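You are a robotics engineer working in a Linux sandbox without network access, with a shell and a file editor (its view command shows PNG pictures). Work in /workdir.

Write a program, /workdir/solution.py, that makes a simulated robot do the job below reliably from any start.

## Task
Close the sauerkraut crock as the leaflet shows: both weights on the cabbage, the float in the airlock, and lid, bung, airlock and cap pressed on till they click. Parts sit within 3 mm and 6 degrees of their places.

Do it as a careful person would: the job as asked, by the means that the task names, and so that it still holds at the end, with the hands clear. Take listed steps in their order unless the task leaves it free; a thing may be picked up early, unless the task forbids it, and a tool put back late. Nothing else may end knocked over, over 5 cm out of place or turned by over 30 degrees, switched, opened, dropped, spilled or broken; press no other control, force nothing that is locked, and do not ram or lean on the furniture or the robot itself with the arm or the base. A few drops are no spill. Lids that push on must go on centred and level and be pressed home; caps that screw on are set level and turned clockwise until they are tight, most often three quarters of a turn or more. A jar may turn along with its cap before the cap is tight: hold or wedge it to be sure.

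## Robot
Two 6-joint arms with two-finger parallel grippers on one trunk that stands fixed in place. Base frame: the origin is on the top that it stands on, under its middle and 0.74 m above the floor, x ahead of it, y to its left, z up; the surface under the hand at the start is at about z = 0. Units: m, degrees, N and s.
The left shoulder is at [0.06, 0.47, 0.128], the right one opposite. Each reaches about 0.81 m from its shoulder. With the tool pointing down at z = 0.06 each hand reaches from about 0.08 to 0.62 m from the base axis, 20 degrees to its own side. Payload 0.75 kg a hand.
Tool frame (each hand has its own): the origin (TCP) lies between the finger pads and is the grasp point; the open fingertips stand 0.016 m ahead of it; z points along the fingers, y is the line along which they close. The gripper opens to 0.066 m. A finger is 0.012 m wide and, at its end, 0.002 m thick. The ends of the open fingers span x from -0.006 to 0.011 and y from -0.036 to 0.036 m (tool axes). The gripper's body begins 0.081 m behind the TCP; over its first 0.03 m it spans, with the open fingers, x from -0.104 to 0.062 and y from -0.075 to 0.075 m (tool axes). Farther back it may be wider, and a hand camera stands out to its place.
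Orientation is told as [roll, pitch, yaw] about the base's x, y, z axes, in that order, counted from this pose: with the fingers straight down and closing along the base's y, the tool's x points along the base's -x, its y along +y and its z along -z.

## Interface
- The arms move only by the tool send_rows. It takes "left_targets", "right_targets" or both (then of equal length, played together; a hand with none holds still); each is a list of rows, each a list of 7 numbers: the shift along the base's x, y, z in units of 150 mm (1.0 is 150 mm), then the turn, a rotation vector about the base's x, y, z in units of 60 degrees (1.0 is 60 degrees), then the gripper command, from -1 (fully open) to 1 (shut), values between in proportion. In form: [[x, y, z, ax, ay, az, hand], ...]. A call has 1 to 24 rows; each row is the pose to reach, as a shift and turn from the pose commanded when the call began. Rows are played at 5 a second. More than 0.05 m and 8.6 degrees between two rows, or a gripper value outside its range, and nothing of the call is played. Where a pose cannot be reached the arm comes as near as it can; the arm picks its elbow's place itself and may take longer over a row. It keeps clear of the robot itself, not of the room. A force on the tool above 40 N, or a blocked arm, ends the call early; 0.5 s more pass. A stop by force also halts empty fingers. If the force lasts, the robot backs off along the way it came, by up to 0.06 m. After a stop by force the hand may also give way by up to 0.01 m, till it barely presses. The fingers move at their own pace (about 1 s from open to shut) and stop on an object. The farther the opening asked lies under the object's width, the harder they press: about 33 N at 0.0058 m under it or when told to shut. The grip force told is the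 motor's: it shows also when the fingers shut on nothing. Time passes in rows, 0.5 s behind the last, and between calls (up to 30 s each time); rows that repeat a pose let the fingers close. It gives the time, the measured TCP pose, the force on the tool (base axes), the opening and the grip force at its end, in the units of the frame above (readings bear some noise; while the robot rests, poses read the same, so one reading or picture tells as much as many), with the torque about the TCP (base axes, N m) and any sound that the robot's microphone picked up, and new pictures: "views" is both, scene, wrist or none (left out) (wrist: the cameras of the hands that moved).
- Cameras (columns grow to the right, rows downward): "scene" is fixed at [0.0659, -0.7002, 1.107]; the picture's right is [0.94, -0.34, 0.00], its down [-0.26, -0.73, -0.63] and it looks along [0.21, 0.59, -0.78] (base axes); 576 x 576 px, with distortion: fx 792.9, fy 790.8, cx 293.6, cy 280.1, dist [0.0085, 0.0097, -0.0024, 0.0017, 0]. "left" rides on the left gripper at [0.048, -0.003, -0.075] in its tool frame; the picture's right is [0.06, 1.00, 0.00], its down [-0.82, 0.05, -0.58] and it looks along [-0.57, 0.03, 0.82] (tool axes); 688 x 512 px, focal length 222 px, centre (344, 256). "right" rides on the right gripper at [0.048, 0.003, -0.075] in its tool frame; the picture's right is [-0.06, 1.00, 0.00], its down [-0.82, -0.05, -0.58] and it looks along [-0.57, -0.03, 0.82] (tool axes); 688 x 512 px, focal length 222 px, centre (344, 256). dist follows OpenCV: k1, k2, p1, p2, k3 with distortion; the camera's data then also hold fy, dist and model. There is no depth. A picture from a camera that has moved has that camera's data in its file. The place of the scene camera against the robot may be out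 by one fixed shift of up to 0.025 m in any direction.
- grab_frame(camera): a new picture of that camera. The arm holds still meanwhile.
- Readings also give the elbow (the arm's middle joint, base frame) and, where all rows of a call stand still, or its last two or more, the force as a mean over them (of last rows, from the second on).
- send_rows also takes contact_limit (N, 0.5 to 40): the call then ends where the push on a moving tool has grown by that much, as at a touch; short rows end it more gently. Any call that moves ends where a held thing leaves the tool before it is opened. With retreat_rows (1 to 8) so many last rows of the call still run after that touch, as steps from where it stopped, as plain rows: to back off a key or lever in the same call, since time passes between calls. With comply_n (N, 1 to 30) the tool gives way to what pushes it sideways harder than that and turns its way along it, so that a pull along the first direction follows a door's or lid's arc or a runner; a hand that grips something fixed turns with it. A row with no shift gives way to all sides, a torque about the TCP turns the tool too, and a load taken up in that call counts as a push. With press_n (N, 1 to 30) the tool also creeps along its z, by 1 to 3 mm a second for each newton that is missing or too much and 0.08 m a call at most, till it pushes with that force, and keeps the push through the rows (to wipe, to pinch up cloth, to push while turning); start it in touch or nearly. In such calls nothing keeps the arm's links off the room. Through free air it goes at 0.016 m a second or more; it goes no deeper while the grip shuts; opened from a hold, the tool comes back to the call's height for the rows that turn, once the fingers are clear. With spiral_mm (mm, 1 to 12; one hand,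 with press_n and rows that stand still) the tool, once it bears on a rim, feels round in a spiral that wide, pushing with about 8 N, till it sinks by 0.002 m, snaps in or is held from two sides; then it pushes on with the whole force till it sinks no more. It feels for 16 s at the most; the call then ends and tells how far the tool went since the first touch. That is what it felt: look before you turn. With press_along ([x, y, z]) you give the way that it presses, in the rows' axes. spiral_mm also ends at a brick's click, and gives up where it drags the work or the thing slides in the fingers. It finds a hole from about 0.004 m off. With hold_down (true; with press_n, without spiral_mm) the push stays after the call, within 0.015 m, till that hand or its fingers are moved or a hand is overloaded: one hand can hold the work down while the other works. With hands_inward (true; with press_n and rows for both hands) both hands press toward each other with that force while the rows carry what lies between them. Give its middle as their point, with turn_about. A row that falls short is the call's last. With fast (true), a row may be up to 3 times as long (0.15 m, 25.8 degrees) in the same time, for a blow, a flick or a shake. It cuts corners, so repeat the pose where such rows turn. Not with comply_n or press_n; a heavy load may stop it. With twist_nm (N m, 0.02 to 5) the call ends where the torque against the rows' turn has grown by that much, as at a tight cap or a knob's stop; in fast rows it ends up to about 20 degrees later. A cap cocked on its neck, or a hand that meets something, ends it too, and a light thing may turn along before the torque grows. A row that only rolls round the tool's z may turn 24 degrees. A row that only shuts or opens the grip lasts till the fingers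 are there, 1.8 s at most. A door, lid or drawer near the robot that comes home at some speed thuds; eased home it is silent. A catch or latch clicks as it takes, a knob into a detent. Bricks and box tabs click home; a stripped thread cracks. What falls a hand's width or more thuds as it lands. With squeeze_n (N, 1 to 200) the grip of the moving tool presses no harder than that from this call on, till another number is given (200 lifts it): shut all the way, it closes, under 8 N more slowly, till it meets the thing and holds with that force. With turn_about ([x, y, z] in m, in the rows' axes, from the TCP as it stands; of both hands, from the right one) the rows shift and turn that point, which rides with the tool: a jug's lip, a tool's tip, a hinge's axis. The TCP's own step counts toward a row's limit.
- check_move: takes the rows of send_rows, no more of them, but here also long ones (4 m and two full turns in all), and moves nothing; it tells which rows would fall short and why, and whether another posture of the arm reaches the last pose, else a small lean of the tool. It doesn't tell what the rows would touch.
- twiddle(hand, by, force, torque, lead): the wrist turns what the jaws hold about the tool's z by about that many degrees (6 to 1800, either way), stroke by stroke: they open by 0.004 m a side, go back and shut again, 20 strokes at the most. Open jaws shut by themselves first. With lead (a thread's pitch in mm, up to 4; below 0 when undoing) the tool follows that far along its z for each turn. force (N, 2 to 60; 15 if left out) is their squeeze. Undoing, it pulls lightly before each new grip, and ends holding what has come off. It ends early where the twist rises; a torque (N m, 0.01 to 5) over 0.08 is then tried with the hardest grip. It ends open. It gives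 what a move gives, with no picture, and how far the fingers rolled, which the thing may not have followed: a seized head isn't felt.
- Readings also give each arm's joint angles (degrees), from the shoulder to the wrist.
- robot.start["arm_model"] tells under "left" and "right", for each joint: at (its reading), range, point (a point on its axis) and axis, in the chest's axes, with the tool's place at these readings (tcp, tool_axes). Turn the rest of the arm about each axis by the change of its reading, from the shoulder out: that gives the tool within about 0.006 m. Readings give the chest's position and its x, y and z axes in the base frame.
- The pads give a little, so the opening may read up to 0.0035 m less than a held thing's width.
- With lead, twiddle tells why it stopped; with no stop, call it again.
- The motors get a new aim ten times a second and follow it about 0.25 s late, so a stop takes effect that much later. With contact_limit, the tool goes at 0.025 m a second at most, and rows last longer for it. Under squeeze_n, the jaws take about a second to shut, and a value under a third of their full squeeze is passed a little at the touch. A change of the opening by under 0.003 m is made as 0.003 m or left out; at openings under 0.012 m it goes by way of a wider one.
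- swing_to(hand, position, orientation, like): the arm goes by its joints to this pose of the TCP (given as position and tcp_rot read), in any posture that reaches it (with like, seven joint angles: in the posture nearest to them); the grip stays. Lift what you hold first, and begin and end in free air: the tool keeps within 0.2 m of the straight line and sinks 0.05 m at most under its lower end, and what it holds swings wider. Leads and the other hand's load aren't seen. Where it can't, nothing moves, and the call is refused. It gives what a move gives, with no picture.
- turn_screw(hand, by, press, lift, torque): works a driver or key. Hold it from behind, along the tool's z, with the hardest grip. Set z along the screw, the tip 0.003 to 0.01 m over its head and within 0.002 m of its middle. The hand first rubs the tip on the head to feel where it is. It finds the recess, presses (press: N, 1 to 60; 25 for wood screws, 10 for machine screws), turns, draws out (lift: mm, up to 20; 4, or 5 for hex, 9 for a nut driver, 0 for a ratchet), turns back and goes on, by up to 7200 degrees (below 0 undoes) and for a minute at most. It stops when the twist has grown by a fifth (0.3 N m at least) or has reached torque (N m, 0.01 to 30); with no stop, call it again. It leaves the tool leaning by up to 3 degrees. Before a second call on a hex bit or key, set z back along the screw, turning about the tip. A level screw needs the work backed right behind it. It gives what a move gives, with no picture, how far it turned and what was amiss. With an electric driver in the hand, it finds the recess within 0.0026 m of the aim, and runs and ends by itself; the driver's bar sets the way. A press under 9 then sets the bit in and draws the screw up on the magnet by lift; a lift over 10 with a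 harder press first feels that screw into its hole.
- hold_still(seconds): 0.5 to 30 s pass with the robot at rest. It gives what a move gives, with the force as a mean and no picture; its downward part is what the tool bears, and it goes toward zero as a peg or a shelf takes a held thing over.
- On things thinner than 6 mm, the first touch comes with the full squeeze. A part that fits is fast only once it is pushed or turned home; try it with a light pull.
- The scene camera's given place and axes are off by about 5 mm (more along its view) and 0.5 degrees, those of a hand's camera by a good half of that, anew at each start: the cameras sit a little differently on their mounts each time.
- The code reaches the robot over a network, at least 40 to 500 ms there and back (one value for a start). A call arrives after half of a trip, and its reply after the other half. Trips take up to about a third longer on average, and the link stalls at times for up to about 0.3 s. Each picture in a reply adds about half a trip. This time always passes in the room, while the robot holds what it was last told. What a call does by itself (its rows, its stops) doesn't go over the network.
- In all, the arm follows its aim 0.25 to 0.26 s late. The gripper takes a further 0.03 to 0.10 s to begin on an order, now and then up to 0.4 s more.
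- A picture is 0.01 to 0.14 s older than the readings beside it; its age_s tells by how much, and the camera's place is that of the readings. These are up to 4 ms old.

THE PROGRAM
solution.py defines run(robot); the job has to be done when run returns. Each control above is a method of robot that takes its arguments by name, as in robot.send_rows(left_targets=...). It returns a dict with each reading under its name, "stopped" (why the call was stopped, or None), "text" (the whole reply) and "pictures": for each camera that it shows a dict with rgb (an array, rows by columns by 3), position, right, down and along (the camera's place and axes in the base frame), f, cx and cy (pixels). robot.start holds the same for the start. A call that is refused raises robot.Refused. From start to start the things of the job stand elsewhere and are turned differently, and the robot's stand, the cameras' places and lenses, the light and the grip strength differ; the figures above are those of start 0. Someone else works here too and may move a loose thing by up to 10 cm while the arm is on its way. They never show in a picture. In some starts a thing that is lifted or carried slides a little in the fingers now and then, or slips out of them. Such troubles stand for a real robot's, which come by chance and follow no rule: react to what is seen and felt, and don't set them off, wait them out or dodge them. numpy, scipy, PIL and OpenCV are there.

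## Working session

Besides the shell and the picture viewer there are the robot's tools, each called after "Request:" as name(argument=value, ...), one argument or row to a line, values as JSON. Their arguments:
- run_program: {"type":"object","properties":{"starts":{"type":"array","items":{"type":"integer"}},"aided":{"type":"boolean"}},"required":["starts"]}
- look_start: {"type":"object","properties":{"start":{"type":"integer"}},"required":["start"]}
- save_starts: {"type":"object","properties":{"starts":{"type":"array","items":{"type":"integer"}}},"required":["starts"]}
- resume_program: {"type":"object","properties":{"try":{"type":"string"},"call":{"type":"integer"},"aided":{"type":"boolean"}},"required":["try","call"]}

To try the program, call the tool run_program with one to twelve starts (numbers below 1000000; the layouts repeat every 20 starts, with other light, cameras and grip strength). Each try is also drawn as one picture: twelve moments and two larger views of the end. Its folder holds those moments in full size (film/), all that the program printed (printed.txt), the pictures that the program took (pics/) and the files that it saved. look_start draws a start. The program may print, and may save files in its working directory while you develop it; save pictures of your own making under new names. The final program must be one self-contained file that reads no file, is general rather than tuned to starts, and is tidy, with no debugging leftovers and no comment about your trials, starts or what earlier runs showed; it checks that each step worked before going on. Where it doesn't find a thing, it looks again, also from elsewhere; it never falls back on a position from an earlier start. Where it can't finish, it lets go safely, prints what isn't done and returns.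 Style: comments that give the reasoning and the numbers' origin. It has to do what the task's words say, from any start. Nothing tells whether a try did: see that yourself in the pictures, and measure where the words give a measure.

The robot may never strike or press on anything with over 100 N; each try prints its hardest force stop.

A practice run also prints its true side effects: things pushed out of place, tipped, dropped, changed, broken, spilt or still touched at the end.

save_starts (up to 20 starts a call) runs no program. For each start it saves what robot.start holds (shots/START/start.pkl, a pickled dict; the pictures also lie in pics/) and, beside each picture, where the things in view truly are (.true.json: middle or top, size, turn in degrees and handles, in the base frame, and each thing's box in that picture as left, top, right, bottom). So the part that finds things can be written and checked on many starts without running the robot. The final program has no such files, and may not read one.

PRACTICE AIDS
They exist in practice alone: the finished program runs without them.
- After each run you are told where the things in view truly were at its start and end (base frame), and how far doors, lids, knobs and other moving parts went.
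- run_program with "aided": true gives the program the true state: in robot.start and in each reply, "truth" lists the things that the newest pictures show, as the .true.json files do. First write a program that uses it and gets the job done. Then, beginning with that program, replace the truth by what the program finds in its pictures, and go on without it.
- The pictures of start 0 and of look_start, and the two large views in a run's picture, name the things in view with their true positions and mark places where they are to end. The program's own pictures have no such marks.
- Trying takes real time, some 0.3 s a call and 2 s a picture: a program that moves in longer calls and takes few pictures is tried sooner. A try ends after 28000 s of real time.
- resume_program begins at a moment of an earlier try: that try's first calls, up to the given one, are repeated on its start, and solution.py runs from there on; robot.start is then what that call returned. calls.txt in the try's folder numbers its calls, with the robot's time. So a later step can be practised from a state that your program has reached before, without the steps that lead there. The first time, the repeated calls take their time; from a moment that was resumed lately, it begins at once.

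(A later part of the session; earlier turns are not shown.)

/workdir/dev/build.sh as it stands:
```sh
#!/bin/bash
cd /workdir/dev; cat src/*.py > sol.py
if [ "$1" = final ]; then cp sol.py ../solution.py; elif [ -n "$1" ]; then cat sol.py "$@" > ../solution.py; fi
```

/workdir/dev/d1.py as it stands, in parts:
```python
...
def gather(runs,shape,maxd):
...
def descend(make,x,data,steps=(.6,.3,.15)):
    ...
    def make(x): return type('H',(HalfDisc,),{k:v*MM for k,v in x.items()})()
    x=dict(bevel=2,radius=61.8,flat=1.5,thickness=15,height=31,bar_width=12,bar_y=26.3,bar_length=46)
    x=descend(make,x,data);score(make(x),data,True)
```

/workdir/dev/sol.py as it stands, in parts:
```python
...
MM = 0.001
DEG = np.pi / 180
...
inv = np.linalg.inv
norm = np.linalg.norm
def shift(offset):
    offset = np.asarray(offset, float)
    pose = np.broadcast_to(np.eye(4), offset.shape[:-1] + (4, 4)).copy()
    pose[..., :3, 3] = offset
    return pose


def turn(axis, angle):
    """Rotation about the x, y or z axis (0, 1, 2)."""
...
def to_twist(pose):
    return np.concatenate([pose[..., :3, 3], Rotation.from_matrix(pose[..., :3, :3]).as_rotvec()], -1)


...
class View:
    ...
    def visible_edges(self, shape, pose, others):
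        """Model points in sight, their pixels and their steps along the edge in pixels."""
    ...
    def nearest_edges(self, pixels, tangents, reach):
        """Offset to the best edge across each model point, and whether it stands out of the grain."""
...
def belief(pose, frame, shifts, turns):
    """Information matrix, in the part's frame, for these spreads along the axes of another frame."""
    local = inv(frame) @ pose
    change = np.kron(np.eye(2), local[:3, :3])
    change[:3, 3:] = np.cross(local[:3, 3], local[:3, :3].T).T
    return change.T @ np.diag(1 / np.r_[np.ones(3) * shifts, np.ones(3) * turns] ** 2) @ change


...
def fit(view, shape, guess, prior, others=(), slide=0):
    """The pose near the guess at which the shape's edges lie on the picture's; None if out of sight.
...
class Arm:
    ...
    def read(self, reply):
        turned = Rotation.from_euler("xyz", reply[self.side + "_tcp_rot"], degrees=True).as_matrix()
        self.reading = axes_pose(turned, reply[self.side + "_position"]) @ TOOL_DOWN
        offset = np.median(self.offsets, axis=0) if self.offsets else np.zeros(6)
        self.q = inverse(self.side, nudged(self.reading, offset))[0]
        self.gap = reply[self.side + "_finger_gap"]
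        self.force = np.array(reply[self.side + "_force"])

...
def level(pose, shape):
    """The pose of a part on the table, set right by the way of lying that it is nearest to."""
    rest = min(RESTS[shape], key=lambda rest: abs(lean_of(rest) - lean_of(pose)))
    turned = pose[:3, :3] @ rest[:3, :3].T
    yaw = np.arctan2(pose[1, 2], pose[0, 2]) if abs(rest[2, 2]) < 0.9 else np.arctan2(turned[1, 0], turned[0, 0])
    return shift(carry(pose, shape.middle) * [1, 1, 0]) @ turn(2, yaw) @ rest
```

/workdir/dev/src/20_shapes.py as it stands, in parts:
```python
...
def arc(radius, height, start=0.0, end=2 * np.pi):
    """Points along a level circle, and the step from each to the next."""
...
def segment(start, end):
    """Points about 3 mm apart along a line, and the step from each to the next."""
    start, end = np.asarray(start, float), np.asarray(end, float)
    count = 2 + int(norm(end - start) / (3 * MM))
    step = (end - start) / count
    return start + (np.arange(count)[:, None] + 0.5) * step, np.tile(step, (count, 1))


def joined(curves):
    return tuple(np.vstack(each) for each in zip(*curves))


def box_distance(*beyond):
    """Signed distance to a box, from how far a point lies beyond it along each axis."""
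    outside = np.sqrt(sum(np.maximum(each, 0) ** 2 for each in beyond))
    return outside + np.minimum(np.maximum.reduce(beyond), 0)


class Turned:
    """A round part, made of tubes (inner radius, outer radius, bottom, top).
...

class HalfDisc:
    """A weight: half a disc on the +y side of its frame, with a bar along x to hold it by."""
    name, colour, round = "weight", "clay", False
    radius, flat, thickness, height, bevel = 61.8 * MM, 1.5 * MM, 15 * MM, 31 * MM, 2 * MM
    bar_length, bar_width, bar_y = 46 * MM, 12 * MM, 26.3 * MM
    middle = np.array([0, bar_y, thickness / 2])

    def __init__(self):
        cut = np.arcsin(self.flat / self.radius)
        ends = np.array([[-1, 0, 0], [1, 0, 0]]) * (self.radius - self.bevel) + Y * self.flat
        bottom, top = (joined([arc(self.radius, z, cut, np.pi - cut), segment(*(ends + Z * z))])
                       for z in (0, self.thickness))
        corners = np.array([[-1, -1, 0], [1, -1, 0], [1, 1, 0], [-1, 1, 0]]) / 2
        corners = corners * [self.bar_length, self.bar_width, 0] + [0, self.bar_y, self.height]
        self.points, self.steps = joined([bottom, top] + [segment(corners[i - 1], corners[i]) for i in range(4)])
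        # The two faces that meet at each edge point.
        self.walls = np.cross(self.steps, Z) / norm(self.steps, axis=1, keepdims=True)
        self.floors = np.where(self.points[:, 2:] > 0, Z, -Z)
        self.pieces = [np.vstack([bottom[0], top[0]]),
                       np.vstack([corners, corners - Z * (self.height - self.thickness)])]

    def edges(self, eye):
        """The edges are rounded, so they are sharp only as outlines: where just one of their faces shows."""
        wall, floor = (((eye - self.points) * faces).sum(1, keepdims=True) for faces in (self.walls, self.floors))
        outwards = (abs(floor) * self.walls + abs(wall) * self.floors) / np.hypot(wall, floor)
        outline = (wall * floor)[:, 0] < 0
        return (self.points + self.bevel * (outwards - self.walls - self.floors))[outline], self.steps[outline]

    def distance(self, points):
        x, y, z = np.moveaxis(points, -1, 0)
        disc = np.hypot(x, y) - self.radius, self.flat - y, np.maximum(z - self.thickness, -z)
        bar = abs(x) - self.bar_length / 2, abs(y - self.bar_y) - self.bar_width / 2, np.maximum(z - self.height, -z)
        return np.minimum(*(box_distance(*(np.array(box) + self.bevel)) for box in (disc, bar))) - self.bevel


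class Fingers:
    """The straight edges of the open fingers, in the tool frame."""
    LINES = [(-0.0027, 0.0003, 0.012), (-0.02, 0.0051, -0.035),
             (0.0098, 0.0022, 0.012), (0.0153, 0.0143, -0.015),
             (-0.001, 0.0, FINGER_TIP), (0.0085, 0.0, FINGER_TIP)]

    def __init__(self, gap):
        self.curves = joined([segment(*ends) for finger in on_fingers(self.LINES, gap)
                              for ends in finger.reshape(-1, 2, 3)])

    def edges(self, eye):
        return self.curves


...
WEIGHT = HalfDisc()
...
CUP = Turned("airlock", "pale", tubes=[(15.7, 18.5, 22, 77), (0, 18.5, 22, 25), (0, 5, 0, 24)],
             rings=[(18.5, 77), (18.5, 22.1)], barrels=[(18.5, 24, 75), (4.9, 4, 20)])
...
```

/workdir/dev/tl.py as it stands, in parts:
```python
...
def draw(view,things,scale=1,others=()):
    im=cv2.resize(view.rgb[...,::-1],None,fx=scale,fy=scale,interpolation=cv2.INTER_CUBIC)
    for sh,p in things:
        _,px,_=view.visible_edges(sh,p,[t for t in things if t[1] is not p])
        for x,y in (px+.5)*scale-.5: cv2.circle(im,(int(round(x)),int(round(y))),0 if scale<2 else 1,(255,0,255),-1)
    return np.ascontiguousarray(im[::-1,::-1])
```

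View /workdir/tmp/m.png

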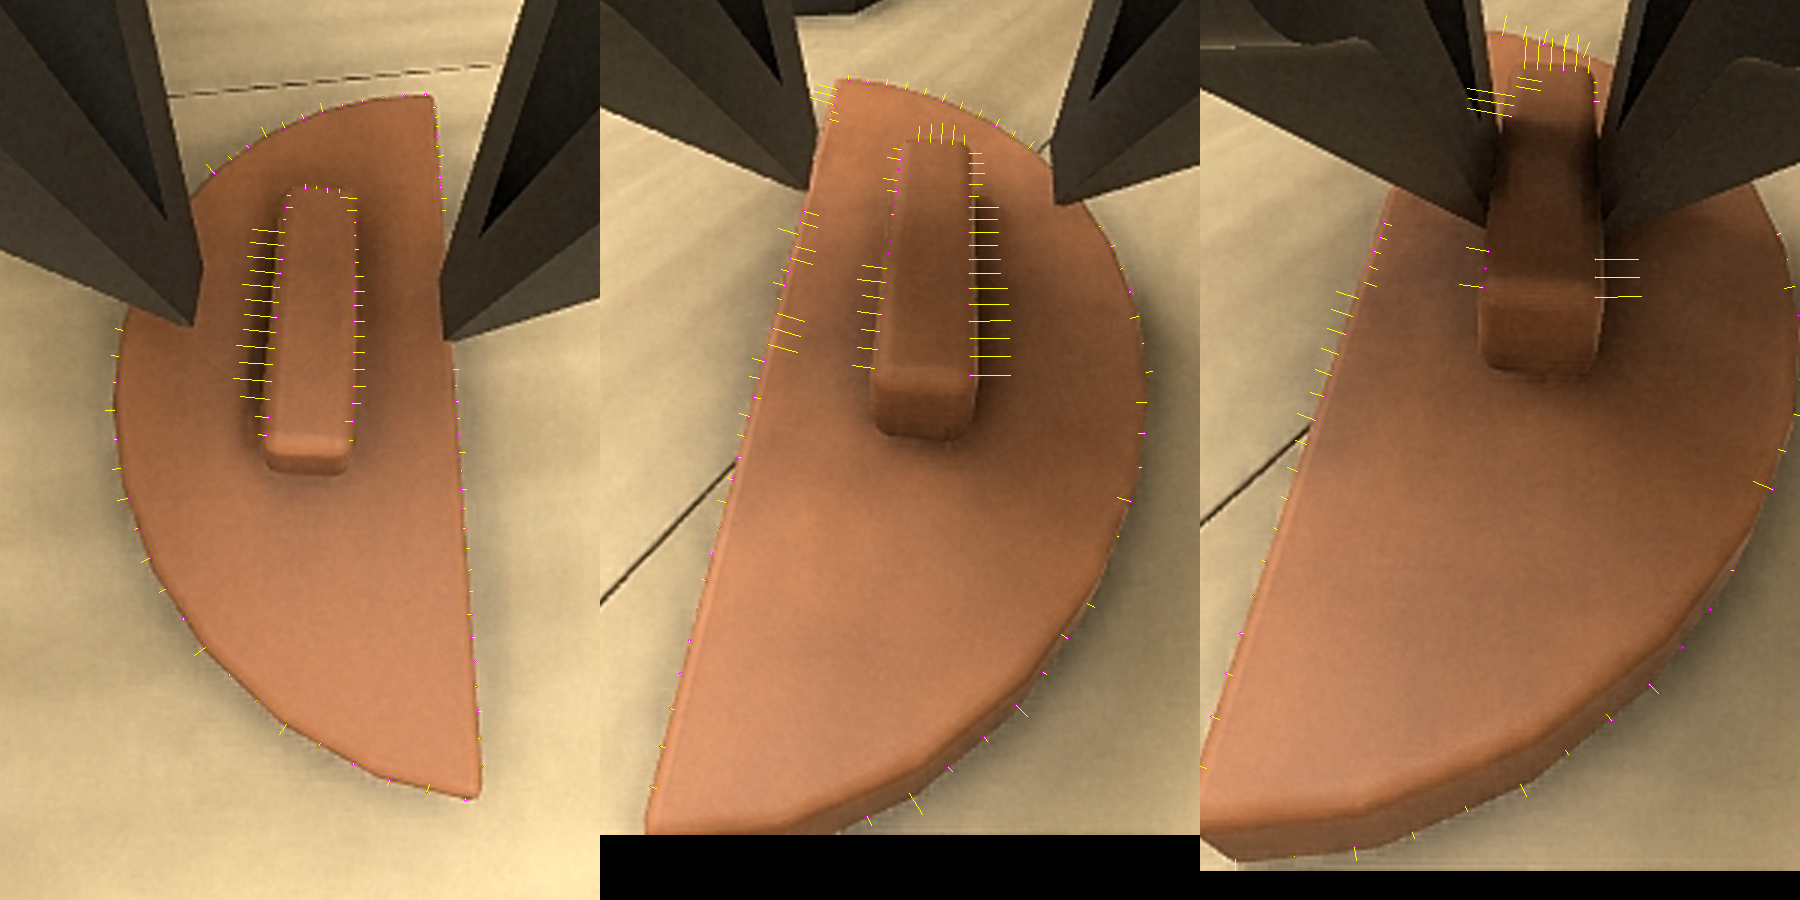

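```bash
cd /workdir/dev; python3 - <<'E'
p='src/20_shapes.py';s=open(p).read()
s=s.replace('''        corners = corners * [self.bar_length, self.bar_width, 0] + [0, self.bar_y, self.height]
        self.points, self.steps = joined([bottom, top] + [segment(corners[i - 1], corners[i]) for i in range(4)])
''','''        corners = corners * [self.bar_length, self.bar_width, 0] + [0, self.bar_y, self.height]
        # The bar's edges are left out: they drown in its soft shadow on the disc.
        self.points, self.steps = joined([bottom, top])
''')
open(p,'w').write(s)
s=open('d1.py').read()
s=s.replace("x=dict(bevel=2,radius=61.8,flat=1.5,thickness=15,height=31,bar_width=12,bar_y=26.3,bar_length=46)","x=dict(bevel=1.5,radius=61.8,flat=1.5,thickness=15)")
open('d1.py','w').write(s)
E
./build.sh; python3 d1.py | grep -v "False 0... [12][0-9] "
```

```text
40
0.803 {'bevel': 1.5, 'radius': 61.8, 'flat': 0.9, 'thickness': 13.8}
0.803 {'bevel': 1.5, 'radius': 61.8, 'flat': 0.9, 'thickness': 13.5}
0.807 {'bevel': 1.35, 'radius': 61.8, 'flat': 0.9, 'thickness': 13.5}
009 35 False 1.0 65 tilt 0.8 z 1.1 [0.57 0.48 1.26]
009 37 False 1.0 64 tilt 1.0 z 1.0 [0.46 0.34 1.1 ]
009 43 True 1.0 47 tilt 1.5 z 1.0 [0.29 0.34 0.73]
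009 47 True 0.91 47 tilt 1.4 z 165.9 [0.94 0.25 0.23]
009 57 True 0.96 47 tilt 0.9 z 140.2 [0.37 0.25 0.77]
009 82 False 1.0 70 tilt 0.9 z 0.1 [-0.29  0.27  0.62]
009 84 False 0.95 63 tilt 1.6 z 1.1 [0.64 0.24 1.53]
011 35 False 1.0 67 tilt 0.8 z 1.1 [0.21 0.52 1.32]
011 37 False 1.0 64 tilt 1.1 z 1.1 [0.48 0.59 1.29]
011 42 True 1.0 47 tilt 1.4 z 1.0 [0.31 0.36 0.81]
011 44 False 0.9 20 tilt 0.7 z -0.2 [-0.83  0.63  0.19]
011 46 True 0.76 49 tilt 3.8 z 164.9 [ 0.09 -0.2  -0.35]
011 51 True 0.98 47 tilt 2.9 z 136.6 [ 1.18  0.44 -0.18]
011 79 False 0.99 70 tilt 1.0 z 0.4 [-0.62  0.28  1.03]
011 81 False 0.94 64 tilt 0.8 z 1.5 [ 0.04 -0.29  1.22]
011 86 True 0.98 48 tilt 1.2 z 1.9 [-0.59  0.28  0.22]
011 91 True 0.92 48 tilt 0.4 z 159.7 [-0.33  0.35 -0.06]
011 96 True 0.96 48 tilt 1.1 z 141.0 [-0.35  0.33 -0.08]
011 103 True 0.96 48 tilt 2.8 z 127.9 [-0.46  0.36  0.1 ]
012 35 False 0.98 65 tilt 0.8 z 1.2 [0.48 0.43 1.36]
012 37 False 1.0 63 tilt 1.1 z 1.2 [0.52 0.31 1.38]
012 37 False 1.0 16 tilt 0.5 z -0.1 [-0.88  0.84  0.09]
012 43 True 1.0 47 tilt 1.6 z 1.1 [0.4  0.3  0.78]
012 45 False 0.8 20 tilt 0.3 z -0.3 [-0.47 -0.12 -0.08]
012 47 True 0.91 47 tilt 3.0 z 166.3 [ 0.86  0.33 -0.35]
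012 51 True 0.92 48 tilt 3.8 z 140.0 [ 0.06  0.35 -0.07]
012 68 False 1.0 70 tilt 1.0 z 0.5 [-0.29  0.51  0.9 ]
012 70 False 0.97 62 tilt 1.4 z 1.3 [0.76 0.53 1.55]
012 75 True 0.92 48 tilt 0.9 z 2.5 [0.22 0.28 0.53]
012 80 True 0.69 48 tilt 0.8 z 156.8 [-0.85  0.69 -0.43]
012 83 True 0.94 50 tilt 2.5 z 136.8 [-0.55  0.28  0.06]
```

```bash
cd /workdir/dev; cat > d3.py <<'E'
import d1
from d1 import *
def score(shape,data,verbose=False):
    tot=n=0
    for run,i,v,p,oth,held in data:
        p=level(p,WEIGHT)
        r=fit(v,shape,p,belief(p,shift(p[:3,3]),(2*MM,2*MM,.03*MM),(.02*DEG,.02*DEG,2*DEG)),oth)
        if r is None: continue
        pts,px,st=v.visible_edges(shape,r.pose,oth);sp=norm(st,axis=1);off,found=v.nearest_edges(px,st/sp[:,None],2.5);w=np.minimum(sp/3,1)
        tot+=(w*found*np.exp(-.5*(off/.5)**2)).sum();n+=w.sum()
        if verbose and r.seen>40: print(run,i,held,round(r.support,2),round(r.seen),'free',to_twist(inv(r.pose)@r.unbiased)*np.repeat([1e3,1/DEG],3))
    return tot/n
d1.score=score
data=gather(['009','011','012'],WEIGHT,.3);data=[d for d in data if d[3][2,3]<.005];print(len(data))
def make(x):
    h=type('H',(HalfDisc,),{k:v*MM for k,v in x.items()})();h.points=h.points+(h.floors[:,2:]<0)*(Z*x['lift']-h.walls*x['draft'])*MM;return h
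x=descend(make,dict(bevel=1.5,radius=61.8,flat=1.5,thickness=15,lift=0,draft=0),data);score(make(x),data,True)
E
python3 d3.py
```

```text
29
0.846 {'bevel': -0.3, 'radius': 61.8, 'flat': 1.5, 'thickness': 15, 'lift': 0, 'draft': 1.2}
0.858 {'bevel': 0.0, 'radius': 61.8, 'flat': 1.5, 'thickness': 15, 'lift': 0, 'draft': 1.2}
0.858 {'bevel': 0.0, 'radius': 61.8, 'flat': 1.5, 'thickness': 15, 'lift': 0, 'draft': 1.2}
009 35 False 0.98 66 free [-0.05  0.03  0.25  0.03  0.5  -0.1 ]
009 37 False 1.0 65 free [-0.01  0.08 -0.37  0.51 -0.01  0.01]
009 43 True 1.0 47 free [-0.    0.01 -0.14  0.03 -0.15  0.09]
009 82 False 0.96 68 free [ 0.01 -0.08  0.19 -0.43  0.06 -0.02]
009 84 False 0.95 55 free [-0.02  0.02 -0.23  0.25  0.12 -0.05]
011 35 False 1.0 68 free [-0.04  0.1  -0.    0.46  0.36 -0.07]
011 37 False 1.0 65 free [-0.01  0.04 -0.12  0.22 -0.03  0.  ]
011 42 True 0.98 47 free [ 0.02 -0.05  0.13 -0.48 -0.    0.07]
011 79 False 1.0 68 free [-0.19  0.01 -0.05 -0.05 -0.37  0.04]
011 81 False 0.98 57 free [ 0.08  0.   -0.16  0.18  0.28 -0.06]
012 35 False 0.98 66 free [-0.05  0.05  0.2   0.2   0.36 -0.09]
012 37 False 1.0 65 free [-0.01  0.05 -0.06  0.32 -0.08  0.  ]
012 43 True 0.98 47 free [ 0.04 -0.07  0.35 -0.45 -0.04 -0.04]
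012 68 False 0.97 69 free [ 0.04  0.06 -0.36  0.43  0.36 -0.05]
012 70 False 0.96 55 free [ 0.34  0.03 -0.3   0.53  0.64 -0.12]
```

```bash
cd /workdir/dev; python3 - <<'E'
p='src/20_shapes.py';s=open(p).read()
a=s.index("class HalfDisc");b=s.index("class Fingers")
s=s[:a]+'''class HalfDisc:
    """A weight: half a disc on the +y side of its frame, with a bar along x to hold it by."""
    name, colour, round = "weight", "clay", False
    radius, flat, thickness, taper, height = 61.8 * MM, 1.5 * MM, 15 * MM, 1.2 * MM, 31 * MM
    bar_length, bar_width, bar_y = 46 * MM, 12 * MM, 26.3 * MM
    middle = np.array([0, bar_y, thickness / 2])

    def __init__(self):
        curves = []
        for inset, height in ((self.taper, 0), (0, self.thickness)):
            radius, flat = self.radius - inset, self.flat + inset
            cut = np.arcsin(flat / radius)
            curves += [arc(radius, height, cut, np.pi - cut), segment([-radius, flat, height], [radius, flat, height])]
        self.points, self.steps = joined(curves)
        bar = itertools.product(np.array([-0.5, 0.5]) * self.bar_length,
                                np.array([-0.5, 0.5]) * self.bar_width + self.bar_y, (self.thickness, self.height))
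        self.pieces = [self.points, np.array(list(bar))]

    def edges(self, eye):
        """The disc's outline only: soft shadows blur the bar's edges and those between two faces."""
        outwards = np.cross(self.steps, Z - 0) / norm(self.steps, axis=1, keepdims=True) - Z * self.taper / self.thickness
        wall_shows = ((eye - self.points) * outwards).sum(1) > 0
        face_shows = (eye[2] > self.points[:, 2]) == (self.points[:, 2] > 0)
        return self.points[wall_shows != face_shows], self.steps[wall_shows != face_shows]

    def distance(self, points):
        x, y, z = np.moveaxis(points, -1, 0)
        inset = self.taper * np.clip(1 - z / self.thickness, 0, 1)
        disc = box_distance(np.hypot(x, y) - self.radius + inset, self.flat + inset - y, np.maximum(z - self.thickness, -z))
        bar = box_distance(abs(x) - self.bar_length / 2, abs(y - self.bar_y) - self.bar_width / 2,
                           np.maximum(z - self.height, -z))
        return np.minimum(disc, bar)


'''.replace("Z - 0","Z")+s[b:]
open(p,'w').write(s)
E
./build.sh; cat > d4.py <<'E'
from d1 import *
# cup dims on the lying and held close-ups
data=gather(['012'],CUP,.2);print([(d[1],d[5]) for d in data])
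flip=shift(Z*.0495)@turn(0,np.pi)@shift(-Z*.0495)
data=[(a,b,v,p@flip,o,h) for a,b,v,p,o,h in data if b>100]
def make(x):
    r,top,bot=x['r'],x['top'],x['bot']
    return Turned("airlock","pale",tubes=[(15.7,r,bot,top),(0,r,bot,bot+3),(0,x['stem'],3,24)],rings=[(r,top),(r,bot+.1),(x['tipr'],x['tipz'])],barrels=[(r,24,75),(x['stem'],5,20)])
x=descend(make,dict(r=18.5,top=77,bot=22,stem=4.9,tipr=3,tipz=.7),data);score(make(x),data,True)
ims=[draw(v,[(make(x),fit(v,make(x),p,belief(p,p,MM,DEG),o).pose)],3)[480:1260,800:1260] for _,i,v,p,o,h in data if i in(186,191,208)]
cv2.imwrite('/workdir/tmp/m.png',np.hstack(ims))
E
python3 d4.py
```

```text
[(184, False), (186, False), (191, True), (193, True), (197, True), (202, True), (208, True)]
0.617 {'r': 17.9, 'top': 77, 'bot': 22, 'stem': 3.7, 'tipr': 2.4, 'tipz': 0.1}
0.636 {'r': 17.9, 'top': 77, 'bot': 21.7, 'stem': 4.0, 'tipr': 3.0, 'tipz': 0.1}
0.64 {'r': 17.9, 'top': 77, 'bot': 21.7, 'stem': 4.0, 'tipr': 2.85, 'tipz': -0.05}
012 184 False 0.81 90 tilt 90.2 z 19.0 [-0.48 -0.4   0.29]
012 186 False 0.85 94 tilt 90.2 z 19.1 [-0.46 -0.7   0.31]
012 191 True 0.86 79 tilt 90.0 z 19.1 [ 0.83 -0.43  0.35]
012 193 True 0.85 78 tilt 89.8 z 65.5 [-0.06 -0.7   0.11]
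012 197 True 0.81 80 tilt 178.5 z 299.7 [0.85 0.15 0.23]
012 202 True 0.77 80 tilt 177.4 z 279.4 [0.43 1.11 0.24]
012 208 True 0.74 80 tilt 178.0 z 260.4 [0.06 0.51 0.21]
```

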